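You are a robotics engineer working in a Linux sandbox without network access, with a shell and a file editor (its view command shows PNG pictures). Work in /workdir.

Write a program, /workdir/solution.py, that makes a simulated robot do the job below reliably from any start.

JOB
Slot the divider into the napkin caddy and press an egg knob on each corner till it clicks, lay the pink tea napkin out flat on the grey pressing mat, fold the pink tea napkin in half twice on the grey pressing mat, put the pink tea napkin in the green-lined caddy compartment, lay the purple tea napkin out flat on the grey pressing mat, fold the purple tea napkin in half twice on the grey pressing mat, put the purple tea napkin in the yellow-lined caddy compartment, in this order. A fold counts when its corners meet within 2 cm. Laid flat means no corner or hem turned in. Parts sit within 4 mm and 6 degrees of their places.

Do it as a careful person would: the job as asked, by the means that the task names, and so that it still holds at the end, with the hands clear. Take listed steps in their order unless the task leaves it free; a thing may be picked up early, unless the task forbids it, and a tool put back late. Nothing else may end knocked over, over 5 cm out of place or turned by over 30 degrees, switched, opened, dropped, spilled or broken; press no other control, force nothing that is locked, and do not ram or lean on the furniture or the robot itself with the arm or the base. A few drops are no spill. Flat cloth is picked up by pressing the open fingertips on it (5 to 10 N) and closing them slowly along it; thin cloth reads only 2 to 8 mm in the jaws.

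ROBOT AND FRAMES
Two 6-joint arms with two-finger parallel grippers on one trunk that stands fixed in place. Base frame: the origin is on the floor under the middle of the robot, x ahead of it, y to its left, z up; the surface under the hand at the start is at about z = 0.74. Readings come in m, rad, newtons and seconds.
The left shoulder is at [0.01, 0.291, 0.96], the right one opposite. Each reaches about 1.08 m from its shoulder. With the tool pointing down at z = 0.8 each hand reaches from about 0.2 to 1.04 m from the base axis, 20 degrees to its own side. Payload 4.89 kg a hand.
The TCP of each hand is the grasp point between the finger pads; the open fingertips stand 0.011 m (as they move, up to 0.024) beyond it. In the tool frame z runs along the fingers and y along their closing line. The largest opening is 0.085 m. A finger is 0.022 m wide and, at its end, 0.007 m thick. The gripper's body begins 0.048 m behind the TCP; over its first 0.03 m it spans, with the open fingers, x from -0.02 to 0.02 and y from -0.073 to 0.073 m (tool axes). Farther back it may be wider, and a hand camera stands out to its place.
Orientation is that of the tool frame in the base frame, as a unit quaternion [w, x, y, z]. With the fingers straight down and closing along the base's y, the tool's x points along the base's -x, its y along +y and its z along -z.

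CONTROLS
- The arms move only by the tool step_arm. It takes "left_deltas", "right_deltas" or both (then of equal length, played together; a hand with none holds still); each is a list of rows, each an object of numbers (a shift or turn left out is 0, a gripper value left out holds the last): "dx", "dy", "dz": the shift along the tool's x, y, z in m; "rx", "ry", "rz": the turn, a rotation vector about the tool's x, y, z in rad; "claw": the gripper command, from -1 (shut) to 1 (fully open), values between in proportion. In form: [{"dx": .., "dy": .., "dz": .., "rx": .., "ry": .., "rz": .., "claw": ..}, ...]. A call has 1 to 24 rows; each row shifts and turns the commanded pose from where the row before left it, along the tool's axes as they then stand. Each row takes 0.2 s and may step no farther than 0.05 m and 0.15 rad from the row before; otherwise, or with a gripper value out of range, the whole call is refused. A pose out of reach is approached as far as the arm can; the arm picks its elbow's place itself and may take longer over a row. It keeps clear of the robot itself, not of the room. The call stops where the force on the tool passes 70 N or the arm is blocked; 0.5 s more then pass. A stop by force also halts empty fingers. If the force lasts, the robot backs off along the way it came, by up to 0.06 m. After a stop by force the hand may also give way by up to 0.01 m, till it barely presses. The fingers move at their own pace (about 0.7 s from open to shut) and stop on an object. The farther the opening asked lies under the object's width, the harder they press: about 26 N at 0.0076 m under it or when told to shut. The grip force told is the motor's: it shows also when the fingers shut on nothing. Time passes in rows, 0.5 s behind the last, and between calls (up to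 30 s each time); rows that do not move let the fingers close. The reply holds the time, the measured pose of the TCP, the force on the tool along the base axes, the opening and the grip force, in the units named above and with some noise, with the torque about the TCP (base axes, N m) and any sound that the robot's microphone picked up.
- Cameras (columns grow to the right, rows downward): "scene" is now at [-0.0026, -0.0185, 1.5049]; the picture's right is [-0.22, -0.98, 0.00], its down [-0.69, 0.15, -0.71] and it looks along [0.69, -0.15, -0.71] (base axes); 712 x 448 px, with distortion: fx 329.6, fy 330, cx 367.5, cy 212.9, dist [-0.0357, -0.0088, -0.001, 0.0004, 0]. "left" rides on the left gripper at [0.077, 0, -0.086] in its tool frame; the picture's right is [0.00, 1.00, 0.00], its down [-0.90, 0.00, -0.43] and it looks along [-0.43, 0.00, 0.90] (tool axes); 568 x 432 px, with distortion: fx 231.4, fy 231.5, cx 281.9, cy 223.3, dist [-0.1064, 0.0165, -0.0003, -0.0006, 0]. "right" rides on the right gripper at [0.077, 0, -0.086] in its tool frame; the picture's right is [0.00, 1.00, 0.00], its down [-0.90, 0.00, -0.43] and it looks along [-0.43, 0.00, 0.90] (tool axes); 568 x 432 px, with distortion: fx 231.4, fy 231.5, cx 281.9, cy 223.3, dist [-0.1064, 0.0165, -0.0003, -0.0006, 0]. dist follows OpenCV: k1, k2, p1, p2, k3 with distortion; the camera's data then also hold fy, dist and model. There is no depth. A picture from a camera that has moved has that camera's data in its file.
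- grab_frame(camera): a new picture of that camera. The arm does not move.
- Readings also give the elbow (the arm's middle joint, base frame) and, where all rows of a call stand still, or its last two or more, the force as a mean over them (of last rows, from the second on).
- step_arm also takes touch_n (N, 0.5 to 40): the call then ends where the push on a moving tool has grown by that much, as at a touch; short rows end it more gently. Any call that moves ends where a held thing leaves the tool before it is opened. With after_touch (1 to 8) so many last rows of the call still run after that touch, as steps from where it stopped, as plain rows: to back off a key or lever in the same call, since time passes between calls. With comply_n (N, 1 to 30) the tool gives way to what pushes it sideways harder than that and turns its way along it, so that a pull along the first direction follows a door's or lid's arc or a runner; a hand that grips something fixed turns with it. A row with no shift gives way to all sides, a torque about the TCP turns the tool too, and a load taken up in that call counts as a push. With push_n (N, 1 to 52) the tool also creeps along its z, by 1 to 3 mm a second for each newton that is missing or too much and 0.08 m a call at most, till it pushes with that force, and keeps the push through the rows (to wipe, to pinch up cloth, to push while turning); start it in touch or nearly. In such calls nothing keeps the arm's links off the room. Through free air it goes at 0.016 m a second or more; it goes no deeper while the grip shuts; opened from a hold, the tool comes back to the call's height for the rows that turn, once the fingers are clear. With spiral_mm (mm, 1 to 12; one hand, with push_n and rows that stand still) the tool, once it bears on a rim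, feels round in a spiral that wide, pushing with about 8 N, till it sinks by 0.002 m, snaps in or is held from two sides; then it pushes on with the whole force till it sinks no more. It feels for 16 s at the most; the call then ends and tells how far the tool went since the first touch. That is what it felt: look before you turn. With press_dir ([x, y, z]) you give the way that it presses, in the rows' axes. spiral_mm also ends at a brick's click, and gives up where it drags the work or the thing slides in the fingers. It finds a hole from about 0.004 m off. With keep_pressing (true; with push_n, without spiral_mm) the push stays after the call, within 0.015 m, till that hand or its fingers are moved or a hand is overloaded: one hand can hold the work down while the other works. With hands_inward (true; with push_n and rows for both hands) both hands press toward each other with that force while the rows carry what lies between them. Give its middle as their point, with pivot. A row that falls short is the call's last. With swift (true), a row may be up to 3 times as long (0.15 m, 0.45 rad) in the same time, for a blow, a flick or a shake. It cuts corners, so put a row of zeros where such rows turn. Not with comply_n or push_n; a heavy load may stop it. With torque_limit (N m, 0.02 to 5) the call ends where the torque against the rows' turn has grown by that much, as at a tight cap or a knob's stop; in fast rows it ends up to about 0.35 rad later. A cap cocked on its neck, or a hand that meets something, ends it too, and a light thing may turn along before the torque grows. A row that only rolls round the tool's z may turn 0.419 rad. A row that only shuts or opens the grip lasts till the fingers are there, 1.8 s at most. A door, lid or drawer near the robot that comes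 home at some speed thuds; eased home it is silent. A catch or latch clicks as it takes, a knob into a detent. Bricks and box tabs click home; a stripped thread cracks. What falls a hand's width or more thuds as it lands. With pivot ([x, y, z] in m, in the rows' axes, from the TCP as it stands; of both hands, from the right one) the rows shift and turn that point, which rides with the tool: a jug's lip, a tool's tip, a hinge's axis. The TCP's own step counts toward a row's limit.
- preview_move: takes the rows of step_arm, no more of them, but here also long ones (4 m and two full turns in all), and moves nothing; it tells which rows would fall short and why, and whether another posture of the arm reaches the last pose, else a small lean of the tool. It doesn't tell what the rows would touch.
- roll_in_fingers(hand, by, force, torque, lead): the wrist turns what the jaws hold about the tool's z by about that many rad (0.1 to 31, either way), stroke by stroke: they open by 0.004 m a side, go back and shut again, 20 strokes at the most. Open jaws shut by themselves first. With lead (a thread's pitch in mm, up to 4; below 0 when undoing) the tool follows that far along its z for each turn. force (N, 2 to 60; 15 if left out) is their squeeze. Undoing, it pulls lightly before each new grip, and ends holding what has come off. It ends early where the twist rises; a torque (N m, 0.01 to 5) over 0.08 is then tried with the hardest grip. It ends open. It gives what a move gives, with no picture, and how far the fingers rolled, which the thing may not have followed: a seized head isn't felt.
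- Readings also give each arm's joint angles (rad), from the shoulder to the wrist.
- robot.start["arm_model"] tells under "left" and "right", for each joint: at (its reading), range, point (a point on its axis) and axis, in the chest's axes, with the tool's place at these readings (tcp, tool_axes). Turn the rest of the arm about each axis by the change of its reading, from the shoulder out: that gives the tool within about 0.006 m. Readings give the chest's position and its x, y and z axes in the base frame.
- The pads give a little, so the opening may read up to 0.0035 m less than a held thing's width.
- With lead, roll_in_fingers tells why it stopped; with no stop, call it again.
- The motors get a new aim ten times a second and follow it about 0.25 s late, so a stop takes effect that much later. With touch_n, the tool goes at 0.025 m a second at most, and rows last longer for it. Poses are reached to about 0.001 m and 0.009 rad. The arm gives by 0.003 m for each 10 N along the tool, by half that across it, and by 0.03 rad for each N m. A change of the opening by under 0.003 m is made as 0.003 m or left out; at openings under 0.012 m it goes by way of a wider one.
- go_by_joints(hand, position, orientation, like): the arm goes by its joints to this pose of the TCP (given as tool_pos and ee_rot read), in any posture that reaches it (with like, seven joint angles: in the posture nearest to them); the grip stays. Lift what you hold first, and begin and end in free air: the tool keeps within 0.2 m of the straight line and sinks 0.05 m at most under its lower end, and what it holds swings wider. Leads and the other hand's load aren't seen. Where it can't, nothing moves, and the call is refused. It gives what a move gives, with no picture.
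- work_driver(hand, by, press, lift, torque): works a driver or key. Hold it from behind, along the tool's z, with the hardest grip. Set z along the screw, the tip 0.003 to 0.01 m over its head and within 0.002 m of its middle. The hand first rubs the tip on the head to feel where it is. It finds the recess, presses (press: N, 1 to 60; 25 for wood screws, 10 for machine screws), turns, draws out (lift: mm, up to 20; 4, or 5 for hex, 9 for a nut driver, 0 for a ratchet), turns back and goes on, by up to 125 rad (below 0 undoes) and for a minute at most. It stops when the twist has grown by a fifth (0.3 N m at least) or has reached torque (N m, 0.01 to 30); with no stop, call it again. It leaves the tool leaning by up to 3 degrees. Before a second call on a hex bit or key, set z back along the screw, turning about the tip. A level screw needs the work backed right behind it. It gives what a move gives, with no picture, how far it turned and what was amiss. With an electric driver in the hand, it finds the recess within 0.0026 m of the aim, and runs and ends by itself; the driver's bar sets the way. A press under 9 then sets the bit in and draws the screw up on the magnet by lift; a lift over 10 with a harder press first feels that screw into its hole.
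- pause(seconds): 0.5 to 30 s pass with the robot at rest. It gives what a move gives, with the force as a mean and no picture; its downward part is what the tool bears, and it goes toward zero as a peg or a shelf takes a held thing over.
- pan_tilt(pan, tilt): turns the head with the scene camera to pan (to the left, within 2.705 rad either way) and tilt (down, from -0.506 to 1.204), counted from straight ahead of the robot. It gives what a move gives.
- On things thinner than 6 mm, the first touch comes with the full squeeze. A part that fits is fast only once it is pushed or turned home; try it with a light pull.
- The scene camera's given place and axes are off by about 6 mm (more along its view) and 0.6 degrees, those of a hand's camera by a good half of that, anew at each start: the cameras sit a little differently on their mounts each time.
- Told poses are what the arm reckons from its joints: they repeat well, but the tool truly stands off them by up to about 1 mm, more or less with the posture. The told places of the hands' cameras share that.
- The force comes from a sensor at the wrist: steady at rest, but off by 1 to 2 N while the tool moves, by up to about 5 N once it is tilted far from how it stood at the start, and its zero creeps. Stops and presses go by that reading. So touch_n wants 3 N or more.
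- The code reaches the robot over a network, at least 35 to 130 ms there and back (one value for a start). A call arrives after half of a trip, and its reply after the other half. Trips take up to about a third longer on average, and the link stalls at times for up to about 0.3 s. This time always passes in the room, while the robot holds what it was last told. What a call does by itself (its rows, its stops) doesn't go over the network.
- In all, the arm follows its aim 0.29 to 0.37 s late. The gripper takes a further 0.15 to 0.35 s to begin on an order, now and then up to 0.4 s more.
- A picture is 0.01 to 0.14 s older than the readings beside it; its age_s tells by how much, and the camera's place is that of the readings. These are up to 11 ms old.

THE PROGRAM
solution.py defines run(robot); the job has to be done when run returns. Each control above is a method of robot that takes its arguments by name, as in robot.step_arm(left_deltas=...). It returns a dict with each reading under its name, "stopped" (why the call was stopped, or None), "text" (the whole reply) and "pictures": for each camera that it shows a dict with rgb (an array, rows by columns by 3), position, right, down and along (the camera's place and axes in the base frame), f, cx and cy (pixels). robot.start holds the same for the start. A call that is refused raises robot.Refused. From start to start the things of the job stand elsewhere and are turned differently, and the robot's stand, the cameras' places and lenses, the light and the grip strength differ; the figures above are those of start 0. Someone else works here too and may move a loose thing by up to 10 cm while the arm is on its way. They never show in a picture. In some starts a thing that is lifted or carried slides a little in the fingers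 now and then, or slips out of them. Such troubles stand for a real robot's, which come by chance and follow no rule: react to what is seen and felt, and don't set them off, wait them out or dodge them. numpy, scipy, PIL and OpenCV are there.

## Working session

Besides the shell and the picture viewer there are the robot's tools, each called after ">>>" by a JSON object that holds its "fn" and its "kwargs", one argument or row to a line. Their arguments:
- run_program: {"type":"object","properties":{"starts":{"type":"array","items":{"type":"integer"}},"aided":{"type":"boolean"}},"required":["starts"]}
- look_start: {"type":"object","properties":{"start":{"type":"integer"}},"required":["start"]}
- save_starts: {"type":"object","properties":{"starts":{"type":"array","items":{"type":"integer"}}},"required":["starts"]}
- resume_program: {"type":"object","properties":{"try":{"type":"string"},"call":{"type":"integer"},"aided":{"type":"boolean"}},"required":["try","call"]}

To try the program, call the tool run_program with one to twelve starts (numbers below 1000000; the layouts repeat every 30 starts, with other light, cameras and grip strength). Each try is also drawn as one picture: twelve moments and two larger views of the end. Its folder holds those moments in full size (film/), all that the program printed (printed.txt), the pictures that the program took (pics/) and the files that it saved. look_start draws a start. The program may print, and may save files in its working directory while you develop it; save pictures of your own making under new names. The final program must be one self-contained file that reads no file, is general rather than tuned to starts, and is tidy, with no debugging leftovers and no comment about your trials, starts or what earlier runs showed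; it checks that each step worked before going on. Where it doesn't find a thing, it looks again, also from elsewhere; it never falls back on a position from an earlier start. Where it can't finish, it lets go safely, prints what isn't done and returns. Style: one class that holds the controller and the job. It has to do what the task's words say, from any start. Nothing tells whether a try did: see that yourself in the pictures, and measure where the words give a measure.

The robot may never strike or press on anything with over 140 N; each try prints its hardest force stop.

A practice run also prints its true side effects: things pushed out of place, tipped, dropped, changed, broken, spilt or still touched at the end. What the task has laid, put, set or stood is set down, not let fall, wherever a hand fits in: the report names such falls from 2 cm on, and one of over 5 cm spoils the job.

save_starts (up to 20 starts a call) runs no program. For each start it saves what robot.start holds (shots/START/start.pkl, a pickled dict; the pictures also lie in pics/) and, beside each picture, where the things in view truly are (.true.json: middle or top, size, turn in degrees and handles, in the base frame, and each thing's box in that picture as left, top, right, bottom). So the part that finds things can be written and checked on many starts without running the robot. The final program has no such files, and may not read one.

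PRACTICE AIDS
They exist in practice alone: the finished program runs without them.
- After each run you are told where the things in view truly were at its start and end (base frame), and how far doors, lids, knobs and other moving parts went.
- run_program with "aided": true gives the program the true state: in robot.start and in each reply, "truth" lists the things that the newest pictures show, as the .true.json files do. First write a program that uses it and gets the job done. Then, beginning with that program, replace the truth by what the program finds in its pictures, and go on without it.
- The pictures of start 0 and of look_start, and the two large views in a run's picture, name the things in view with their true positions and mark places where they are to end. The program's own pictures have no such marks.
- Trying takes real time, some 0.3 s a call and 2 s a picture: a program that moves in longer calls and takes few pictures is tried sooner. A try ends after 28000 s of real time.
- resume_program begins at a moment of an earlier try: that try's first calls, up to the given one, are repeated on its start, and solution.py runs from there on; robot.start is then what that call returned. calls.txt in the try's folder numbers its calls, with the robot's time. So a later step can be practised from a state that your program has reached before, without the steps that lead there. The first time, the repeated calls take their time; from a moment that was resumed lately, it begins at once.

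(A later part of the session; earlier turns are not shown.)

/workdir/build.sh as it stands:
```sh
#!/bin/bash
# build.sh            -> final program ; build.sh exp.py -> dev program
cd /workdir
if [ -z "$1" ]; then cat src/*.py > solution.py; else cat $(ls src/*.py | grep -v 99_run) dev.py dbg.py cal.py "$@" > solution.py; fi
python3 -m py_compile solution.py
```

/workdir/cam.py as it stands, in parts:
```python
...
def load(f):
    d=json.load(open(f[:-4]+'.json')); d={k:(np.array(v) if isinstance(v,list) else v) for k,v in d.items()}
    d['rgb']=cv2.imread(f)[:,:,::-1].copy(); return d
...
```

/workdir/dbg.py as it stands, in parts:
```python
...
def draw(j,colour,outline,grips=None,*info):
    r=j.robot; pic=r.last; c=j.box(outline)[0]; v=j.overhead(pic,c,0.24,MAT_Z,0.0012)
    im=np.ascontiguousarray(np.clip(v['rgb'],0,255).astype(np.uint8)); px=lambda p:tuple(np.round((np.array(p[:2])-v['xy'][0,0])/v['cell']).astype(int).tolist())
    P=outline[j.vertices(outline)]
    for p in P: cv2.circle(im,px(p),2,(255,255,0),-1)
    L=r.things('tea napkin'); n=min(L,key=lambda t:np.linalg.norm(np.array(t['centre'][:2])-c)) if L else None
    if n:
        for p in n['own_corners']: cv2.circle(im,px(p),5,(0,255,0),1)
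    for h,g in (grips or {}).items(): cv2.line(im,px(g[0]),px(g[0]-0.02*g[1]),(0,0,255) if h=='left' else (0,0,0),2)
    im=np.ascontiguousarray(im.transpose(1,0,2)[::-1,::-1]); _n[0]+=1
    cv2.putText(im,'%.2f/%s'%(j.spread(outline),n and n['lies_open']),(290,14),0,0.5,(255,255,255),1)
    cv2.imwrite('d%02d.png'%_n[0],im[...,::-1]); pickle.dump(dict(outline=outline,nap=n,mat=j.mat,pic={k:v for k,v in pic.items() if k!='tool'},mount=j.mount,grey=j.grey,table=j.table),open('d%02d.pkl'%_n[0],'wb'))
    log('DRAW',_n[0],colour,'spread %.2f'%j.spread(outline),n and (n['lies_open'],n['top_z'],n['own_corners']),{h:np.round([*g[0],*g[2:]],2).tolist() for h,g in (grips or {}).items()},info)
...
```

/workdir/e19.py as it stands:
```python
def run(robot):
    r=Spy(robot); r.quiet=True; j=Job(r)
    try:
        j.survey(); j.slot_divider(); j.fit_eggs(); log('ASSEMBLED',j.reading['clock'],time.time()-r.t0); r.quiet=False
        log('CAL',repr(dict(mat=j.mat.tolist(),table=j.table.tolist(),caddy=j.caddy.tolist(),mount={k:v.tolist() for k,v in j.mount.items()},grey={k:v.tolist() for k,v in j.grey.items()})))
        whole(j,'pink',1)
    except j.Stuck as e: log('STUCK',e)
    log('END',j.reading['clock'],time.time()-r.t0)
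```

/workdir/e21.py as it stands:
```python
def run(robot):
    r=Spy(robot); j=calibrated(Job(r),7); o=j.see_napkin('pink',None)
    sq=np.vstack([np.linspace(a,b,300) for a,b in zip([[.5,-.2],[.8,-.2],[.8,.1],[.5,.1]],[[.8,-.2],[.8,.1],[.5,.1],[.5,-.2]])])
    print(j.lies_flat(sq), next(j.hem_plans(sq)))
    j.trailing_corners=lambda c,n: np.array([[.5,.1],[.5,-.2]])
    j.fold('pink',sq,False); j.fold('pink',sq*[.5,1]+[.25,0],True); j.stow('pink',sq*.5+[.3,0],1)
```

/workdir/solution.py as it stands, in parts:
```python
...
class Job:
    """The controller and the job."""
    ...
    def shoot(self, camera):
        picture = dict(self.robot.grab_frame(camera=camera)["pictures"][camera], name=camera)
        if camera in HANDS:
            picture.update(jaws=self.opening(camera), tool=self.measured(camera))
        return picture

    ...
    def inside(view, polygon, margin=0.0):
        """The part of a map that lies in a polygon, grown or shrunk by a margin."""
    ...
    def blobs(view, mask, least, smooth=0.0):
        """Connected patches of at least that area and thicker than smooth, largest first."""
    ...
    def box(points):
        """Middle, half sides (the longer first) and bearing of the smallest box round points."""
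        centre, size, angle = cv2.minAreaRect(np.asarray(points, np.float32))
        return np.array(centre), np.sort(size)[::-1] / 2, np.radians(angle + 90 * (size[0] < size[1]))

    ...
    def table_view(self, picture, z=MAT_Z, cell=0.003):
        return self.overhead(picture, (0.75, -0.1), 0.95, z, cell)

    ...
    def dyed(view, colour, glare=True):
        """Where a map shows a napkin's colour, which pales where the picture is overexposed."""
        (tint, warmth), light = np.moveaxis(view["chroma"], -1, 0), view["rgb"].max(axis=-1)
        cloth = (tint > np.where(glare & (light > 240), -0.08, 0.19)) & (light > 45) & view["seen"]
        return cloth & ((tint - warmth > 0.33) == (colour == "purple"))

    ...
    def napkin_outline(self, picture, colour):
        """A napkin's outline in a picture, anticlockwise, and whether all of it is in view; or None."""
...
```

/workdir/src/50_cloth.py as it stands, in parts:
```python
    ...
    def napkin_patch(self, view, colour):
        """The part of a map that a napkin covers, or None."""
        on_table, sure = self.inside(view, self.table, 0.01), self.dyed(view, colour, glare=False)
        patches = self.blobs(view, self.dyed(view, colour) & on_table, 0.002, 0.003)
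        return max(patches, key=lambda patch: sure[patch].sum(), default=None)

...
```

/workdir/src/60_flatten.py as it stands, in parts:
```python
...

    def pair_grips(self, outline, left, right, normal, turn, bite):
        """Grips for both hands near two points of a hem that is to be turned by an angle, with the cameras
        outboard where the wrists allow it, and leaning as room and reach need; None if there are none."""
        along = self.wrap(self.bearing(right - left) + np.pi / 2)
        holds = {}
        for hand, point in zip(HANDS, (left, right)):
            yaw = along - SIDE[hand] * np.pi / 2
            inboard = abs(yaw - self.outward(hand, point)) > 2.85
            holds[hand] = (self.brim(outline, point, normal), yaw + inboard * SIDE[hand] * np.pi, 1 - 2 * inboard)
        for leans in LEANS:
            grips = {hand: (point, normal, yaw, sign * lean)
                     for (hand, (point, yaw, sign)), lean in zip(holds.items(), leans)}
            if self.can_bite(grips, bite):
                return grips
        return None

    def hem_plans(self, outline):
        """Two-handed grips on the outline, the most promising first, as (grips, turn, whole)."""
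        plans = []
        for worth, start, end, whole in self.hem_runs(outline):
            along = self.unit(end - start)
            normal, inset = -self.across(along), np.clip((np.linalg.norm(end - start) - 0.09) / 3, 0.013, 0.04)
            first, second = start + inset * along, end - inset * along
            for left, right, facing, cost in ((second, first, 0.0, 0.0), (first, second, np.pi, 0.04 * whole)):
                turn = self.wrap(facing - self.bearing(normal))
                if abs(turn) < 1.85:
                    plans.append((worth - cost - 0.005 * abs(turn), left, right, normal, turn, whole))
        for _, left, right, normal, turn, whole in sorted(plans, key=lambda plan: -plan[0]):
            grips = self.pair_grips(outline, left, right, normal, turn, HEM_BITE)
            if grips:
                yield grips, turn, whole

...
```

View /workdir/tmp/m.png

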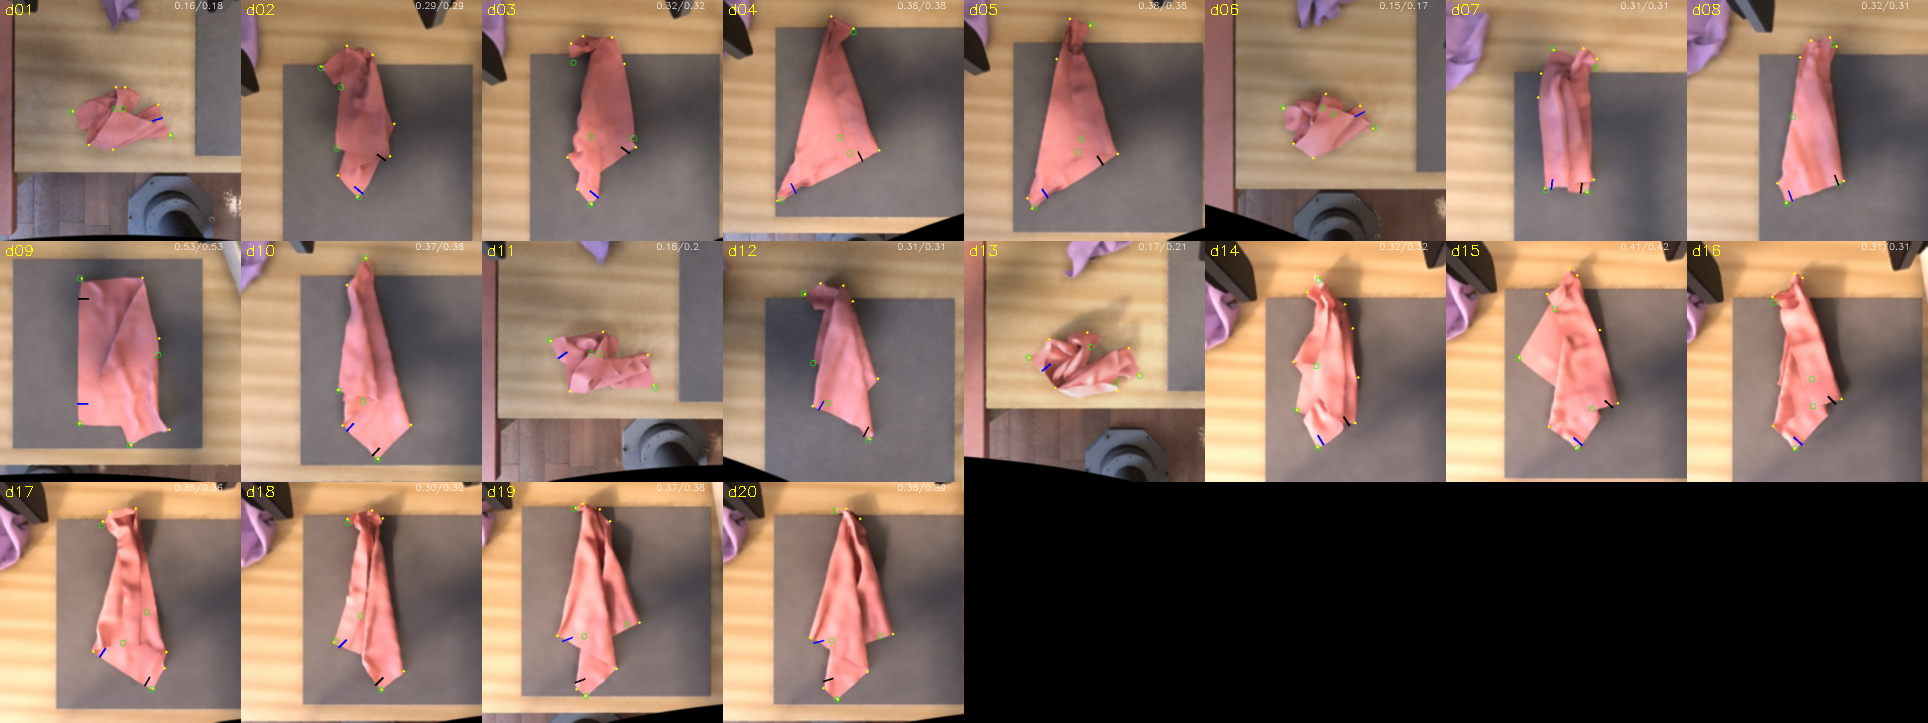

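```bash
cd /workdir && sed -i 's/r.quiet=True; j=Job(r)/j=Job(r)/' e19.py && sed -i 's/pickle.dump(dict(outline=outline,/pickle.dump(dict(colour=colour,outline=outline,/' dbg.py && sed -i 's/normal, turn, bite)/normal, bite)/; s/normal, turn, HEM_BITE)/normal, HEM_BITE)/; s/ of a hem that is to be turned by an angle, with/ of a hem, with/' src/60_flatten.py src/70_fold.py && ./build.sh e21.py && python3 fake.py 7 >/dev/null && ./build.sh e19.py
```

```text
Traceback (most recent call last):
  File "/workdir/fake.py", line 20, in <module>
    os.chdir('/tmp'); runpy.run_path('/workdir/solution.py')['run'](Fake(int(sys.argv[1])))
                      ~~~~~~~~~~~~~~~~~~~~~~~~~~~~~~~~~~~~~~~~~~~~~^^^^^^^^^^^^^^^^^^^^^^^^
  File "/workdir/solution.py", line 1259, in run
    r=Spy(robot); j=calibrated(Job(r),7); o=j.see_napkin('pink',None)
                                            ~~~~~~~~~~~~^^^^^^^^^^^^^
  File "/workdir/solution.py", line 872, in see_napkin
    raise self.Stuck(f"the {colour} napkin was not found")
<run_path>.Job.Stuck: the pink napkin was not found
```

>>> {"fn": "run_program", "kwargs": {
  "starts": [0,1,2,13,4,5,17,28],
  "aided": true
}}

```text
start 0: the program crashed; ended at 88 s after 56 calls; force stops 0; side effects: none; picture: runs/042_start0/film.png
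truly, at the start (base frame, m): napkin caddy middle [0.802, -0.688, 0.76], turned 112.0 degrees; caddy divider middle [0.772, -0.32, 0.771], turned -90.0 degrees; egg knob middle [0.674, -0.368, 0.76], turned -83.0 degrees; egg knob middle [0.857, -0.403, 0.76], turned -33.0 degrees; egg knob middle [0.615, -0.31, 0.76], turned 168.0 degrees; egg knob middle [0.827, -0.196, 0.76], turned -70.0 degrees; tea napkin middle [0.609, 0.068, 0.763], its own corners [[0.644, 0.151, 0.741], [0.631, 0.048, 0.741], [0.604, -0.032, 0.742], [0.643, 0.07, 0.794]], 17% lying open; grey pressing mat top [0.703, -0.308, 0.745], turned -90.0 degrees; green-lined caddy compartment top [0.892, -0.652, 0.748], turned 112.0 degrees; tea napkin middle [0.905, 0.035, 0.754], its own corners [[0.802, 0.122, 0.749], [0.829, 0.036, 0.742], [1.003, -0.017, 0.741], [0.987, 0.09, 0.741]], 31% lying open; yellow-lined caddy compartment top [0.713, -0.723, 0.748], turned 112.0 degrees
truly, at the end (base frame, m): napkin caddy middle [0.802, -0.688, 0.76], turned 112.0 degrees; caddy divider middle [0.772, -0.32, 0.771], turned -90.0 degrees; egg knob middle [0.674, -0.368, 0.76], turned -83.0 degrees; egg knob middle [0.857, -0.403, 0.76], turned -33.0 degrees; egg knob middle [0.615, -0.31, 0.76], turned 168.0 degrees; egg knob middle [0.827, -0.196, 0.76], turned -70.0 degrees; tea napkin middle [0.609, 0.068, 0.763], its own corners [[0.644, 0.151, 0.741], [0.631, 0.048, 0.741], [0.604, -0.032, 0.742], [0.643, 0.07, 0.794]], 17% lying open; grey pressing mat top [0.703, -0.308, 0.745], turned -90.0 degrees; green-lined caddy compartment top [0.892, -0.652, 0.748], turned 112.0 degrees; tea napkin middle [0.905, 0.035, 0.754], its own corners [[0.802, 0.122, 0.749], [0.829, 0.036, 0.742],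 [1.003, -0.017, 0.741], [0.987, 0.09, 0.741]], 31% lying open; yellow-lined caddy compartment top [0.713, -0.723, 0.748], turned 112.0 degrees
Traceback (most recent call last):
  File "solution.py", line 1259, in run
    r=Spy(robot); j=calibrated(Job(r),7); o=j.see_napkin('pink',None)
                                            ~~~~~~~~~~~~^^^^^^^^^^^^^
  File "solution.py", line 872, in see_napkin
    raise self.Stuck(f"the {colour} napkin was not found")
<run_path>.Job.Stuck: the pink napkin was not found

start 1: the program ran to its end; ended at 40 s after 34 calls; force stops 0; side effects: none; picture: runs/042_start1/film.png
truly, at the start (base frame, m): napkin caddy middle [0.735, -0.41, 0.76], turned 103.0 degrees; caddy divider middle [0.626, -0.058, 0.771], turned -107.0 degrees; egg knob middle [0.527, -0.169, 0.76], turned -25.0 degrees; egg knob middle [0.458, 0.077, 0.76], turned 8.0 degrees; egg knob middle [0.41, -0.016, 0.76], turned 54.0 degrees; egg knob middle [0.504, -0.08, 0.76], turned -94.0 degrees; tea napkin middle [0.468, 0.323, 0.756], its own corners [[0.513, 0.409, 0.742], [0.477, 0.322, 0.741], [0.428, 0.212, 0.741], [0.498, 0.331, 0.762]], 18% lying open; grey pressing mat top [0.553, -0.058, 0.745], turned -90.0 degrees; green-lined caddy compartment top [0.828, -0.389, 0.748], turned 103.0 degrees; tea napkin middle [0.73, 0.24, 0.756], its own corners [[0.617, 0.238, 0.756], [0.694, 0.216, 0.741], [0.834, 0.196, 0.741], [0.72, 0.296, 0.769]], 23% lying open; yellow-lined caddy compartment top [0.641, -0.431, 0.748], turned 103.0 degrees
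truly, at the end (base frame, m): napkin caddy middle [0.735, -0.41, 0.76], turned 103.0 degrees; caddy divider middle [0.626, -0.058, 0.771], turned -107.0 degrees; egg knob middle [0.536, -0.178, 0.76], turned -34.0 degrees; egg knob middle [0.426, 0.018, 0.76], turned 10.0 degrees; egg knob middle [0.41, -0.016, 0.76], turned 54.0 degrees; egg knob middle [0.504, -0.08, 0.76], turned -94.0 degrees; tea napkin middle [0.468, 0.323, 0.756], its own corners [[0.513, 0.409, 0.742], [0.477, 0.322, 0.741], [0.428, 0.212, 0.741], [0.498, 0.331, 0.762]], 18% lying open; grey pressing mat top [0.553, -0.058, 0.745], turned -90.0 degrees; tea napkin middle [0.73, 0.24, 0.756], its own corners [[0.617, 0.238, 0.756], [0.694, 0.216, 0.741], [0.834, 0.196, 0.741], [0.72, 0.296, 0.769]], 23% lying open
True ({'left': (array([0.8 , 0.06]), array([ 1., -0.]), np.float64(-1.5707963267948966), np.int64(0)), 'right': (array([ 0.8 , -0.16]), array([ 1., -0.]), np.float64(1.5707963267948966), np.int64(0))}, 0.0, True)

start 2: the program ran to its end; ended at 50 s after 37 calls; force stops 0; side effects: nc divider is still touched; picture: runs/042_start2/film.png
truly, at the start (base frame, m): napkin caddy middle [0.704, -0.336, 0.76], turned -97.0 degrees; caddy divider middle [0.677, -0.044, 0.771], turned -86.0 degrees; egg knob middle [0.633, -0.05, 0.76], turned 84.0 degrees; egg knob middle [0.46, 0.0, 0.76], turned 44.0 degrees; egg knob middle [0.568, -0.091, 0.76], turned 28.0 degrees; egg knob middle [0.632, 0.128, 0.76], turned -126.0 degrees; tea napkin middle [0.491, 0.344, 0.76], its own corners [[0.537, 0.441, 0.742], [0.51, 0.34, 0.741], [0.443, 0.229, 0.741], [0.511, 0.358, 0.785]], 20% lying open; grey pressing mat top [0.603, -0.008, 0.745], turned -90.0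 degrees; green-lined caddy compartment top [0.609, -0.324, 0.748], turned -97.0 degrees; tea napkin middle [0.789, 0.329, 0.757], its own corners [[0.682, 0.341, 0.752], [0.764, 0.299, 0.741], [0.88, 0.268, 0.741], [0.781, 0.383, 0.741]], 19% lying open; yellow-lined caddy compartment top [0.8, -0.347, 0.748], turned -97.0 degrees
truly, at the end (base frame, m): napkin caddy middle [0.707, -0.34, 0.76], turned -97.0 degrees; caddy divider middle [0.795, -0.442, 0.798], turned -167.0 degrees; egg knob middle [0.633, -0.05, 0.76], turned 84.0 degrees; egg knob middle [0.46, 0.0, 0.76], turned 44.0 degrees; egg knob middle [0.568, -0.091, 0.76], turned 28.0 degrees; egg knob middle [0.632, 0.128, 0.76], turned -126.0 degrees; tea napkin middle [0.491, 0.344, 0.76], its own corners [[0.537, 0.441, 0.742], [0.51, 0.34, 0.741], [0.443, 0.229, 0.741], [0.511, 0.358, 0.785]], 20% lying open; grey pressing mat top [0.603, -0.008, 0.745], turned -90.0 degrees; green-lined caddy compartment top [0.611, -0.328, 0.748], turned -97.0 degrees; tea napkin middle [0.789, 0.329, 0.757], its own corners [[0.682, 0.341, 0.752], [0.764, 0.299, 0.741], [0.88, 0.268, 0.741], [0.781, 0.383, 0.741]], 19% lying open; yellow-lined caddy compartment top [0.802, -0.353, 0.748], turned -97.0 degrees
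True ({'left': (array([0.8 , 0.06]), array([ 1., -0.]), np.float64(-1.5707963267948966), np.int64(0)), 'right': (array([ 0.8 , -0.16]), array([ 1., -0.]), np.float64(1.5707963267948966), np.int64(0))}, 0.0, True)

start 13: the program crashed; ended at 75 s after 49 calls; force stops 0; side effects: none; picture: runs/042_start13/film.png
truly, at the start (base frame, m): napkin caddy middle [0.895, -0.465, 0.76], turned -81.0 degrees; caddy divider middle [0.81, -0.212, 0.771], turned -89.0 degrees; egg knob middle [0.734, -0.165, 0.76], turned -4.0 degrees; egg knob middle [0.657, -0.118, 0.76], turned -159.0 degrees; egg knob middle [0.656, -0.212, 0.76], turned 10.0 degrees; egg knob middle [0.879, -0.218, 0.76], turned -106.0 degrees; tea napkin middle [0.615, 0.203, 0.759], its own corners [[0.631, 0.309, 0.745], [0.652, 0.184, 0.741], [0.594, 0.086, 0.741], [0.58, 0.136, 0.767]], 21% lying open; grey pressing mat top [0.753, -0.158, 0.745], turned -90.0 degrees; green-lined caddy compartment top [0.8, -0.48, 0.748], turned -81.0 degrees; tea napkin middle [0.898, 0.156, 0.756], its own corners [[0.797, 0.238, 0.755], [0.843, 0.17, 0.741], [0.996, 0.114, 0.741], [0.98, 0.231, 0.741]], 29% lying open; yellow-lined caddy compartment top [0.989, -0.45, 0.748], turned -81.0 degrees
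truly, at the end (base frame, m): napkin caddy middle [0.895, -0.465, 0.76], turned -81.0 degrees; caddy divider middle [0.81, -0.212, 0.771], turned -89.0 degrees; egg knob middle [0.734, -0.165, 0.76], turned -4.0 degrees; egg knob middle [0.657, -0.118, 0.76], turned -159.0 degrees; egg knob middle [0.656, -0.212, 0.76], turned 10.0 degrees; egg knob middle [0.879, -0.218, 0.76], turned -106.0 degrees; tea napkin middle [0.615, 0.203, 0.759], its own corners [[0.631, 0.309, 0.745], [0.652, 0.184, 0.741], [0.594, 0.086, 0.741], [0.58, 0.136, 0.767]], 21% lying open; grey pressing mat top [0.753, -0.158, 0.745], turned -90.0 degrees; green-lined caddy compartment top [0.8, -0.48, 0.748], turned -81.0 degrees; tea napkin middle [0.898, 0.156, 0.756], its own corners [[0.797, 0.238, 0.755], [0.843, 0.17, 0.741], [0.996, 0.114, 0.741], [0.98, 0.231, 0.741]], 29% lying open; yellow-lined caddy compartment top [0.989, -0.45, 0.748], turned -81.0 degrees
Traceback (most recent call last):
  File "solution.py", line 1259, in run
    r=Spy(robot); j=calibrated(Job(r),7); o=j.see_napkin('pink',None)
                                            ~~~~~~~~~~~~^^^^^^^^^^^^^
  File "solution.py", line 872, in see_napkin
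    raise self.Stuck(f"the {colour} napkin was not found")
<run_path>.Job.Stuck: the pink napkin was not found

start 4: the program ran to its end; ended at 40 s after 34 calls; force stops 0; side effects: none; picture: runs/042_start4/film.png
truly, at the start (base frame, m): napkin caddy middle [0.674, -0.429, 0.76], turned -91.0 degrees; caddy divider middle [0.628, -0.095, 0.771], turned -83.0 degrees; egg knob middle [0.45, -0.176, 0.76], turned -162.0 degrees; egg knob middle [0.416, -0.089, 0.76], turned 25.0 degrees; egg knob middle [0.535, -0.132, 0.76], turned -111.0 degrees; egg knob middle [0.648, -0.235, 0.76], turned -132.0 degrees; tea napkin middle [0.453, 0.255, 0.759], its own corners [[0.526, 0.328, 0.743], [0.468, 0.255, 0.741], [0.38, 0.175, 0.741], [0.456, 0.24, 0.788]], 19% lying open; grey pressing mat top [0.553, -0.108, 0.745], turned -90.0 degrees; green-lined caddy compartment top [0.578, -0.427, 0.748], turned -91.0 degrees; tea napkin middle [0.699, 0.169, 0.754], its own corners [[0.579, 0.216, 0.743], [0.65, 0.157, 0.741], [0.799, 0.082, 0.741], [0.784, 0.229, 0.741]], 25% lying open; yellow-lined caddy compartment top [0.77, -0.431, 0.748], turned -91.0 degrees
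truly, at the end (base frame, m): napkin caddy middle [0.674, -0.429, 0.76], turned -91.0 degrees; caddy divider middle [0.628, -0.095, 0.771], turned -83.0 degrees; egg knob middle [0.45, -0.176, 0.76], turned -162.0 degrees; egg knob middle [0.416, -0.089, 0.76], turned 25.0 degrees; egg knob middle [0.535, -0.132, 0.76], turned -111.0 degrees; egg knob middle [0.648, -0.235, 0.76], turned -132.0 degrees; tea napkin middle [0.453, 0.255, 0.759], its own corners [[0.526, 0.328, 0.743], [0.468, 0.255, 0.741], [0.38, 0.175, 0.741], [0.456, 0.24, 0.788]], 19% lying open; grey pressing mat top [0.553, -0.108, 0.745], turned -90.0 degrees; green-lined caddy compartment top [0.578, -0.427, 0.748], turned -91.0 degrees; tea napkin middle [0.699, 0.169, 0.754], its own corners [[0.579, 0.216, 0.743], [0.65, 0.157, 0.741], [0.799, 0.082, 0.741], [0.784, 0.229, 0.741]], 25% lying open; yellow-lined caddy compartment top [0.77, -0.431, 0.748], turned -91.0 degrees; twig nest middle [0.49, 0.84, 0.747], turned -90.0 degrees; twig nest middle [0.575, 0.84, 0.747], turned -90.0 degrees
True ({'left': (array([0.8 , 0.06]), array([ 1., -0.]), np.float64(-1.5707963267948966), np.int64(0)), 'right': (array([ 0.8 , -0.16]), array([ 1., -0.]), np.float64(1.5707963267948966), np.int64(0))}, 0.0, True)

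start 5: the program ran to its end; ended at 44 s after 34 calls; force stops 0; side effects: none; picture: runs/042_start5/film.png
truly, at the start (base frame, m): napkin caddy middle [0.627, -0.412, 0.76], turned -102.0 degrees; caddy divider middle [0.54, -0.044, 0.771], turned -64.0 degrees; egg knob middle [0.643, -0.139, 0.76], turned -11.0 degrees; egg knob middle [0.729, -0.2, 0.76], turned 160.0 degrees; egg knob middle [0.658, -0.044, 0.76], turned 97.0 degrees; egg knob middle [0.744, -0.068, 0.76], turned 7.0 degrees; tea napkin middle [0.48, 0.282, 0.757], its own corners [[0.512, 0.38, 0.742], [0.544, 0.253, 0.741], [0.471, 0.176, 0.741], [0.405, 0.271, 0.778]], 26% lying open; grey pressing mat top [0.603, -0.058, 0.745], turned -90.0 degrees; green-lined caddy compartment top [0.533, -0.392, 0.748], turned -102.0 degrees; tea napkin middle [0.754, 0.24, 0.754], its own corners [[0.632, 0.3, 0.742], [0.681, 0.228, 0.755], [0.853, 0.229, 0.741], [0.837, 0.328, 0.741]], 32% lying open; yellow-lined caddy compartment top [0.721, -0.432, 0.748], turned -102.0 degrees
truly, at the end (base frame, m): napkin caddy middle [0.627, -0.412, 0.76], turned -102.0 degrees; caddy divider middle [0.543, -0.047, 0.771], turned -64.0 degrees; egg knob middle [0.643, -0.139, 0.76], turned -11.0 degrees; egg knob middle [0.729, -0.2, 0.76], turned 160.0 degrees; egg knob middle [0.654, -0.048, 0.76], turned 108.0 degrees; egg knob middle [0.744, -0.068, 0.76], turned 7.0 degrees; tea napkin middle [0.48, 0.282, 0.757], its own corners [[0.512, 0.38, 0.742], [0.544, 0.253, 0.741], [0.471, 0.176, 0.741], [0.405, 0.271, 0.778]], 26% lying open; grey pressing mat top [0.603, -0.058, 0.745], turned -90.0 degrees; tea napkin middle [0.754, 0.24, 0.754], its own corners [[0.632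, 0.3, 0.742], [0.681, 0.228, 0.755], [0.853, 0.229, 0.741], [0.837, 0.328, 0.741]], 32% lying open
True ({'left': (array([0.8 , 0.06]), array([ 1., -0.]), np.float64(-1.5707963267948966), np.int64(0)), 'right': (array([ 0.8 , -0.16]), array([ 1., -0.]), np.float64(1.5707963267948966), np.int64(0))}, 0.0, True)

start 17: the program ran to its end; ended at 41 s after 34 calls; force stops 0; side effects: none; picture: runs/042_start17/film.png
truly, at the start (base frame, m): napkin caddy middle [0.569, -0.325, 0.76], turned -94.0 degrees; caddy divider middle [0.645, -0.012, 0.771], turned -92.0 degrees; egg knob middle [0.469, 0.046, 0.76], turned 61.0 degrees; egg knob middle [0.491, -0.088, 0.76], turned -34.0 degrees; egg knob middle [0.686, -0.087, 0.76], turned -167.0 degrees; egg knob middle [0.603, -0.046, 0.76], turned 126.0 degrees; tea napkin middle [0.432, 0.314, 0.754], its own corners [[0.523, 0.384, 0.741], [0.508, 0.295, 0.741], [0.307, 0.254, 0.732], [0.397, 0.367, 0.741]], 27% lying open; grey pressing mat top [0.553, -0.008, 0.745], turned -90.0 degrees; green-lined caddy compartment top [0.473, -0.319, 0.748], turned -94.0 degrees; tea napkin middle [0.704, 0.364, 0.755], its own corners [[0.576, 0.395, 0.741], [0.668, 0.358, 0.74], [0.795, 0.286, 0.748], [0.76, 0.462, 0.741]], 30% lying open; yellow-lined caddy compartment top [0.664, -0.331, 0.748], turned -94.0 degrees
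truly, at the end (base frame, m): napkin caddy middle [0.569, -0.325, 0.76], turned -94.0 degrees; caddy divider middle [0.644, -0.011, 0.771], turned -92.0 degrees; egg knob middle [0.468, 0.046, 0.76], turned 61.0 degrees; egg knob middle [0.491, -0.088, 0.76], turned -34.0 degrees; egg knob middle [0.686, -0.087, 0.76], turned -167.0 degrees; egg knob middle [0.603, -0.046, 0.76], turned 126.0 degrees; tea napkin middle [0.432, 0.314, 0.754], its own corners [[0.523, 0.384, 0.741], [0.508, 0.295, 0.741], [0.307, 0.254, 0.732], [0.397, 0.367, 0.741]], 27% lying open; grey pressing mat top [0.553, -0.008, 0.745], turned -90.0 degrees; green-lined caddy compartment top [0.473, -0.319, 0.748], turned -94.0 degrees; tea napkin middle [0.704, 0.364, 0.755], its own corners [[0.576, 0.395, 0.741], [0.668, 0.358, 0.74], [0.795, 0.286, 0.748], [0.76, 0.462, 0.741]], 30% lying open
True ({'left': (array([0.8 , 0.06]), array([ 1., -0.]), np.float64(-1.5707963267948966), np.int64(0)), 'right': (array([ 0.8 , -0.16]), array([ 1., -0.]), np.float64(1.5707963267948966), np.int64(0))}, 0.0, True)

start 28: the program ran to its end; ended at 46 s after 38 calls; force stops 0; side effects: none; picture: runs/042_start28/film.png
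truly, at the start (base frame, m): napkin caddy middle [0.85, -0.475, 0.76], turned -68.0 degrees; caddy divider middle [0.759, -0.119, 0.771], turned -86.0 degrees; egg knob middle [0.721, 0.029, 0.76], turned -76.0 degrees; egg knob middle [0.714, -0.182, 0.76], turned -83.0 degrees; egg knob middle [0.885, -0.118, 0.76], turned 108.0 degrees; egg knob middle [0.707, -0.235, 0.76], turned 162.0 degrees; tea napkin middle [0.651, 0.235, 0.758], its own corners [[0.735, 0.304, 0.745], [0.664, 0.225, 0.741], [0.573, 0.163, 0.741], [0.657, 0.213, 0.757]], 18% lying open; grey pressing mat top [0.753, -0.108, 0.745], turned -90.0 degrees; green-lined caddy compartment top [0.761, -0.51, 0.748], turned -68.0 degrees; tea napkin middle [0.892, 0.148, 0.755], its own corners [[0.796, 0.236, 0.741], [0.839, 0.149, 0.741], [0.99, 0.09, 0.741], [0.97, 0.197, 0.741]], 29% lying open; yellow-lined caddy compartment top [0.94, -0.44, 0.748], turned -68.0 degrees
truly, at the end (base frame, m): napkin caddy middle [0.85, -0.475, 0.76], turned -68.0 degrees; caddy divider middle [0.759, -0.119, 0.771], turned -86.0 degrees; egg knob middle [0.721, 0.029, 0.76], turned -76.0 degrees; egg knob middle [0.714, -0.182, 0.76], turned -83.0 degrees; egg knob middle [0.885, -0.118, 0.76], turned 108.0 degrees; egg knob middle [0.707, -0.235, 0.76], turned 162.0 degrees; tea napkin middle [0.651, 0.235, 0.758], its own corners [[0.735, 0.304, 0.745], [0.664, 0.225, 0.741], [0.573, 0.163, 0.741], [0.657, 0.213, 0.757]], 18% lying open; grey pressing mat top [0.753, -0.108, 0.745], turned -90.0 degrees; tea napkin middle [0.892, 0.148, 0.755], its own corners [[0.796, 0.236, 0.741], [0.839, 0.149, 0.741], [0.99, 0.09, 0.741], [0.97, 0.197, 0.741]], 29% lying open
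True ({'left': (array([0.8 , 0.06]), array([ 1., -0.]), np.float64(-1.5707963267948966), np.int64(0)), 'right': (array([ 0.8 , -0.16]), array([ 1., -0.]), np.float64(1.5707963267948966), np.int64(0))}, 0.0, True)
```

```bash
cd /workdir && rm -rf runs/042_*/pics runs/042_*/film; ./build.sh e19.py && cat > t5.py <<'E'
import pickle,runpy,os,numpy as np,cv2
os.chdir('/tmp'); G=runpy.run_path('/workdir/solution.py'); Job=G['Job']
class R: start=pickle.load(open('/workdir/shots/7/start.pkl','rb'))
j=G['calibrated'](Job(R()),7); pic=dict(R.start['pictures']['scene'],name='scene')
for c in ('pink','purple'):
    f=j.napkin_outline(pic,c); print(c,f and (j.box(f[0]),f[1]))
v=j.table_view(pic,cell=.004)
im=np.hstack([v['rgb']]+[np.repeat(255*m[...,None],3,2) for m in (j.dyed(v,'pink',False),j.dyed(v,'pink'))]).astype(np.uint8)
cv2.imwrite('/workdir/tmp/m.png',im[...,::-1])
E
python3 t5.py
```

```text
pink ((array([0.5383, 0.2847]), array([0.0795, 0.078 ]), np.float64(2.0246404552783765)), np.True_)
purple ((array([0.835 , 0.2577]), array([0.1056, 0.0908]), np.float64(1.94354257284307)), np.True_)
```

View /workdir/tmp/m.png

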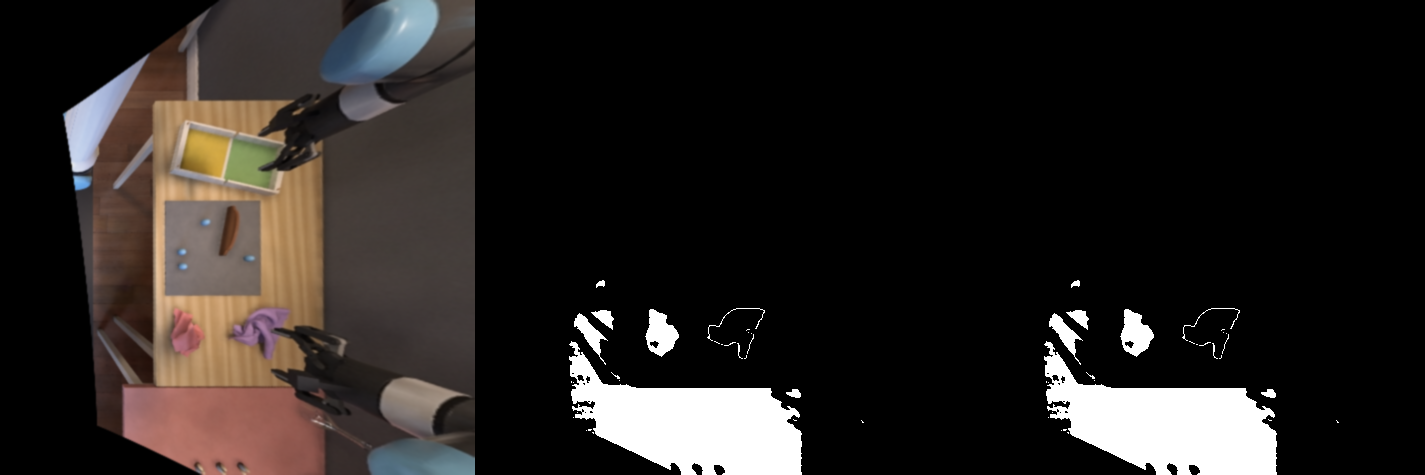

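```bash
cd /workdir && python3 - <<'E'
s=open('src/50_cloth.py').read()
s=s.replace('''        on_table, sure = self.inside(view, self.table, 0.01), self.dyed(view, colour, glare=False)
        patches = self.blobs(view, self.dyed(view, colour) & on_table, 0.002, 0.003)
''','''        sure = self.dyed(view, colour, glare=False) & self.inside(view, self.table, -0.025)
        patches = self.blobs(view, self.dyed(view, colour) & self.inside(view, self.table, -0.005), 0.002, 0.003)
''')
open('src/50_cloth.py','w').write(s)
E
sed -i "s/; o=j.see_napkin('pink',None)/; j.shoot('scene')/" e21.py; ./build.sh e21.py && python3 fake.py 7 | cut -c1-100; ./build.sh e19.py; tail -9 solution.py | cut -c1-150
```

```text
True ({'left': (array([0.8 , 0.06]), array([ 1., -0.]), np.float64(-1.5707963267948966), np.int64(0)
    return j
def run(robot):
    r=Spy(robot); j=Job(r)
    try:
        j.survey(); j.slot_divider(); j.fit_eggs(); log('ASSEMBLED',j.reading['clock'],time.time()-r.t0); r.quiet=False
        log('CAL',repr(dict(mat=j.mat.tolist(),table=j.table.tolist(),caddy=j.caddy.tolist(),mount={k:v.tolist() for k,v in j.mount.items()},grey={k:v
        whole(j,'pink',1)
    except j.Stuck as e: log('STUCK',e)
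    log('END',j.reading['clock'],time.time()-r.t0)
```

>>> {"fn": "run_program", "kwargs": {
  "starts": [0,1,2,13,5,17],
  "aided": true
}}

```text
start 0: the program ran to its end; ended at 449 s after 245 calls; force stops 0; side effects: none; picture: runs/043_start0/film.png
truly, at the start (base frame, m): napkin caddy middle [0.802, -0.688, 0.76], turned 112.0 degrees; caddy divider middle [0.772, -0.32, 0.771], turned -90.0 degrees; egg knob middle [0.674, -0.368, 0.76], turned -83.0 degrees; egg knob middle [0.857, -0.403, 0.76], turned -33.0 degrees; egg knob middle [0.615, -0.31, 0.76], turned 168.0 degrees; egg knob middle [0.827, -0.196, 0.76], turned -70.0 degrees; tea napkin middle [0.609, 0.068, 0.763], its own corners [[0.644, 0.151, 0.741], [0.631, 0.048, 0.741], [0.604, -0.032, 0.742], [0.643, 0.07, 0.794]], 17% lying open; grey pressing mat top [0.703, -0.308, 0.745], turned -90.0 degrees; green-lined caddy compartment top [0.892, -0.652, 0.748], turned 112.0 degrees; tea napkin middle [0.905, 0.035, 0.754], its own corners [[0.802, 0.122, 0.749], [0.829, 0.036, 0.742], [1.003, -0.017, 0.741], [0.987, 0.09, 0.741]], 31% lying open; yellow-lined caddy compartment top [0.713, -0.723, 0.748], turned 112.0 degrees
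truly, at the end (base frame, m): napkin caddy middle [0.803, -0.687, 0.76], turned 112.0 degrees; caddy divider middle [0.803, -0.687, 0.778], turned -68.0 degrees; egg knob middle [0.954, -0.536, 0.788], turned 156.0 degrees; egg knob middle [0.652, -0.838, 0.788], turned -118.0 degrees; tea napkin middle [0.725, -0.333, 0.748], its own corners [[0.809, -0.422, 0.759], [0.606, -0.489, 0.746], [0.563, -0.203, 0.746], [0.847, -0.206, 0.767]], 86% lying open; grey pressing mat top [0.703, -0.308, 0.745], turned -90.0 degrees; green-lined caddy compartment top [0.892, -0.651, 0.748], turned 112.0 degrees; tea napkin middle [0.905, 0.035, 0.754], its own corners [[0.802, 0.122, 0.749], [0.829, 0.036, 0.742], [1.003, -0.017, 0.741], [0.987, 0.09, 0.741]], 31% lying open; yellow-lined caddy compartment top [0.714, -0.722, 0.748], turned 112.0 degrees

start 1: the program ran to its end; ended at 238 s after 146 calls; force stops 9, the hardest at 92 N; side effects: nc knob3 is still touched; picture: runs/043_start1/film.png
truly, at the start (base frame, m): napkin caddy middle [0.735, -0.41, 0.76], turned 103.0 degrees; caddy divider middle [0.626, -0.058, 0.771], turned -107.0 degrees; egg knob middle [0.527, -0.169, 0.76], turned -25.0 degrees; egg knob middle [0.458, 0.077, 0.76], turned 8.0 degrees; egg knob middle [0.41, -0.016, 0.76], turned 54.0 degrees; egg knob middle [0.504, -0.08, 0.76], turned -94.0 degrees; tea napkin middle [0.468, 0.323, 0.756], its own corners [[0.513, 0.409, 0.742], [0.477, 0.322, 0.741], [0.428, 0.212, 0.741], [0.498, 0.331, 0.762]], 18% lying open; grey pressing mat top [0.553, -0.058, 0.745], turned -90.0 degrees; green-lined caddy compartment top [0.828, -0.389, 0.748], turned 103.0 degrees; tea napkin middle [0.73, 0.24, 0.756],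 its own corners [[0.617, 0.238, 0.756], [0.694, 0.216, 0.741], [0.834, 0.196, 0.741], [0.72, 0.296, 0.769]], 23% lying open; yellow-lined caddy compartment top [0.641, -0.431, 0.748], turned 103.0 degrees
truly, at the end (base frame, m): napkin caddy middle [0.736, -0.41, 0.76], turned 103.0 degrees; caddy divider middle [0.736, -0.409, 0.778], turned -77.0 degrees; egg knob middle [0.527, -0.169, 0.76], turned -25.0 degrees; egg knob middle [0.466, -0.044, 0.756], turned 113.0 degrees; egg knob middle [0.909, -0.284, 0.788], turned 52.0 degrees; egg knob middle [0.725, -0.348, 0.943], turned -5.0 degrees; tea napkin middle [0.468, 0.323, 0.756], its own corners [[0.513, 0.409, 0.742], [0.477, 0.322, 0.741], [0.428, 0.212, 0.741], [0.498, 0.331, 0.762]], 18% lying open; grey pressing mat top [0.553, -0.058, 0.745], turned -90.0 degrees; green-lined caddy compartment top [0.83, -0.388, 0.748], turned 103.0 degrees; tea napkin middle [0.73, 0.24, 0.756], its own corners [[0.617, 0.238, 0.756], [0.694, 0.216, 0.741], [0.834, 0.196, 0.741], [0.72, 0.296, 0.769]], 23% lying open; yellow-lined caddy compartment top [0.643, -0.431, 0.748], turned 103.0 degrees

start 2: the program ran to its end; ended at 407 s after 219 calls; force stops 0; side effects: none; picture: runs/043_start2/film.png
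truly, at the start (base frame, m): napkin caddy middle [0.704, -0.336, 0.76], turned -97.0 degrees; caddy divider middle [0.677, -0.044, 0.771], turned -86.0 degrees; egg knob middle [0.633, -0.05, 0.76], turned 84.0 degrees; egg knob middle [0.46, 0.0, 0.76], turned 44.0 degrees; egg knob middle [0.568, -0.091, 0.76], turned 28.0 degrees; egg knob middle [0.632, 0.128, 0.76], turned -126.0 degrees; tea napkin middle [0.491, 0.344, 0.76], its own corners [[0.537, 0.441, 0.742], [0.51, 0.34, 0.741], [0.443, 0.229, 0.741], [0.511, 0.358, 0.785]], 20% lying open; grey pressing mat top [0.603, -0.008, 0.745], turned -90.0 degrees; green-lined caddy compartment top [0.609, -0.324, 0.748], turned -97.0 degrees; tea napkin middle [0.789, 0.329, 0.757], its own corners [[0.682, 0.341, 0.752], [0.764, 0.299, 0.741], [0.88, 0.268, 0.741], [0.781, 0.383, 0.741]], 19% lying open; yellow-lined caddy compartment top [0.8, -0.347, 0.748], turned -97.0 degrees
truly, at the end (base frame, m): napkin caddy middle [0.706, -0.334, 0.76], turned -97.0 degrees; caddy divider middle [0.706, -0.335, 0.778], turned -97.0 degrees; egg knob middle [0.891, -0.441, 0.788], turned 62.0 degrees; egg knob middle [0.501, -0.395, 0.788], turned -4.0 degrees; egg knob middle [0.521, -0.228, 0.788], turned 8.0 degrees; egg knob middle [0.91, -0.274, 0.788], turned -159.0 degrees; tea napkin middle [0.456, 0.074, 0.762], its own corners [[0.536, 0.011, 0.755], [0.518, 0.049, 0.747], [0.429, 0.158, 0.746], [0.35, 0.021, 0.722]], 26% lying open; grey pressing mat top [0.603, -0.008, 0.745], turned -90.0 degrees; green-lined caddy compartment top [0.611, -0.323, 0.748], turned -97.0 degrees; tea napkin middle [0.789, 0.329, 0.757], its own corners [[0.682, 0.341, 0.752], [0.764, 0.299, 0.741], [0.88, 0.268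, 0.741], [0.781, 0.383, 0.741]], 19% lying open; yellow-lined caddy compartment top [0.801, -0.346, 0.748], turned -97.0 degrees

start 13: the program ran to its end; ended at 556 s after 288 calls; force stops 0; side effects: none; picture: runs/043_start13/film.png
truly, at the start (base frame, m): napkin caddy middle [0.895, -0.465, 0.76], turned -81.0 degrees; caddy divider middle [0.81, -0.212, 0.771], turned -89.0 degrees; egg knob middle [0.734, -0.165, 0.76], turned -4.0 degrees; egg knob middle [0.657, -0.118, 0.76], turned -159.0 degrees; egg knob middle [0.656, -0.212, 0.76], turned 10.0 degrees; egg knob middle [0.879, -0.218, 0.76], turned -106.0 degrees; tea napkin middle [0.615, 0.203, 0.759], its own corners [[0.631, 0.309, 0.745], [0.652, 0.184, 0.741], [0.594, 0.086, 0.741], [0.58, 0.136, 0.767]], 21% lying open; grey pressing mat top [0.753, -0.158, 0.745], turned -90.0 degrees; green-lined caddy compartment top [0.8, -0.48, 0.748], turned -81.0 degrees; tea napkin middle [0.898, 0.156, 0.756], its own corners [[0.797, 0.238, 0.755], [0.843, 0.17, 0.741], [0.996, 0.114, 0.741], [0.98, 0.231, 0.741]], 29% lying open; yellow-lined caddy compartment top [0.989, -0.45, 0.748], turned -81.0 degrees
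truly, at the end (base frame, m): napkin caddy middle [0.894, -0.465, 0.76], turned -81.0 degrees; caddy divider middle [0.894, -0.465, 0.778], turned -81.0 degrees; egg knob middle [1.101, -0.517, 0.788], turned -25.0 degrees; egg knob middle [0.688, -0.414, 0.788], turned 168.0 degrees; egg knob middle [0.714, -0.579, 0.788], turned -24.0 degrees; egg knob middle [1.075, -0.351, 0.788], turned -114.0 degrees; tea napkin middle [0.798, -0.485, 0.753], its own corners [[0.705, -0.454, 0.757], [0.733, -0.435, 0.758], [0.721, -0.433, 0.756], [0.703, -0.438, 0.749]], 26% lying open; grey pressing mat top [0.753, -0.158, 0.745], turned -90.0 degrees; green-lined caddy compartment top [0.8, -0.481, 0.748], turned -81.0 degrees; tea napkin middle [0.898, 0.156, 0.756], its own corners [[0.797, 0.238, 0.755], [0.843, 0.17, 0.741], [0.996, 0.114, 0.741], [0.98, 0.231, 0.741]], 29% lying open; yellow-lined caddy compartment top [0.989, -0.45, 0.748], turned -81.0 degrees

start 5: the program ran to its end; ended at 440 s after 233 calls; force stops 0; side effects: none; picture: runs/043_start5/film.png
truly, at the start (base frame, m): napkin caddy middle [0.627, -0.412, 0.76], turned -102.0 degrees; caddy divider middle [0.54, -0.044, 0.771], turned -64.0 degrees; egg knob middle [0.643, -0.139, 0.76], turned -11.0 degrees; egg knob middle [0.729, -0.2, 0.76], turned 160.0 degrees; egg knob middle [0.658, -0.044, 0.76], turned 97.0 degrees; egg knob middle [0.744, -0.068, 0.76], turned 7.0 degrees; tea napkin middle [0.48, 0.282, 0.757], its own corners [[0.512, 0.38, 0.742], [0.544, 0.253, 0.741], [0.471, 0.176, 0.741], [0.405, 0.271, 0.778]], 26% lying open; grey pressing mat top [0.603, -0.058, 0.745], turned -90.0 degrees; green-lined caddy compartment top [0.533, -0.392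, 0.748], turned -102.0 degrees; tea napkin middle [0.754, 0.24, 0.754], its own corners [[0.632, 0.3, 0.742], [0.681, 0.228, 0.755], [0.853, 0.229, 0.741], [0.837, 0.328, 0.741]], 32% lying open; yellow-lined caddy compartment top [0.721, -0.432, 0.748], turned -102.0 degrees
truly, at the end (base frame, m): napkin caddy middle [0.627, -0.412, 0.76], turned -102.0 degrees; caddy divider middle [0.627, -0.414, 0.778], turned -102.0 degrees; egg knob middle [0.418, -0.454, 0.788], turned -62.0 degrees; egg knob middle [0.802, -0.534, 0.788], turned 124.0 degrees; egg knob middle [0.453, -0.289, 0.788], turned 72.0 degrees; egg knob middle [0.836, -0.37, 0.788], turned -5.0 degrees; tea napkin middle [0.597, -0.069, 0.747], its own corners [[0.74, 0.074, 0.753], [0.447, 0.067, 0.752], [0.458, -0.222, 0.746], [0.747, -0.189, 0.759]], 96% lying open; grey pressing mat top [0.603, -0.058, 0.745], turned -90.0 degrees; green-lined caddy compartment top [0.533, -0.392, 0.748], turned -102.0 degrees; tea napkin middle [0.754, 0.24, 0.754], its own corners [[0.632, 0.3, 0.742], [0.681, 0.228, 0.755], [0.853, 0.229, 0.741], [0.837, 0.328, 0.741]], 32% lying open; yellow-lined caddy compartment top [0.721, -0.432, 0.748], turned -102.0 degrees

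start 17: the program ran to its end; ended at 79 s after 44 calls; force stops 0; side effects: none; picture: runs/043_start17/film.png
truly, at the start (base frame, m): napkin caddy middle [0.569, -0.325, 0.76], turned -94.0 degrees; caddy divider middle [0.645, -0.012, 0.771], turned -92.0 degrees; egg knob middle [0.469, 0.046, 0.76], turned 61.0 degrees; egg knob middle [0.491, -0.088, 0.76], turned -34.0 degrees; egg knob middle [0.686, -0.087, 0.76], turned -167.0 degrees; egg knob middle [0.603, -0.046, 0.76], turned 126.0 degrees; tea napkin middle [0.432, 0.314, 0.754], its own corners [[0.523, 0.384, 0.741], [0.508, 0.295, 0.741], [0.307, 0.254, 0.732], [0.397, 0.367, 0.741]], 27% lying open; grey pressing mat top [0.553, -0.008, 0.745], turned -90.0 degrees; green-lined caddy compartment top [0.473, -0.319, 0.748], turned -94.0 degrees; tea napkin middle [0.704, 0.364, 0.755], its own corners [[0.576, 0.395, 0.741], [0.668, 0.358, 0.74], [0.795, 0.286, 0.748], [0.76, 0.462, 0.741]], 30% lying open; yellow-lined caddy compartment top [0.664, -0.331, 0.748], turned -94.0 degrees
truly, at the end (base frame, m): napkin caddy middle [0.568, -0.325, 0.76], turned -94.0 degrees; caddy divider middle [0.568, -0.325, 0.778], turned -94.0 degrees; egg knob middle [0.469, 0.046, 0.76], turned 61.0 degrees; egg knob middle [0.491, -0.088, 0.76], turned -34.0 degrees; egg knob middle [0.686, -0.087, 0.76], turned -167.0 degrees; egg knob middle [0.603, -0.046, 0.76], turned 126.0 degrees; tea napkin middle [0.432, 0.314, 0.754], its own corners [[0.523, 0.384, 0.741], [0.508, 0.295, 0.741], [0.307, 0.254, 0.732], [0.397, 0.367, 0.741]], 27% lying open; grey pressing mat top [0.553, -0.008, 0.745], turned -90.0 degrees; tea napkin middle [0.704, 0.364, 0.755], its own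 corners [[0.576, 0.395, 0.741], [0.668, 0.358, 0.74], [0.795, 0.286, 0.748], [0.76, 0.462, 0.741]], 30% lying open; yellow-lined caddy compartment top [0.664, -0.331, 0.748], turned -94.0 degrees
```

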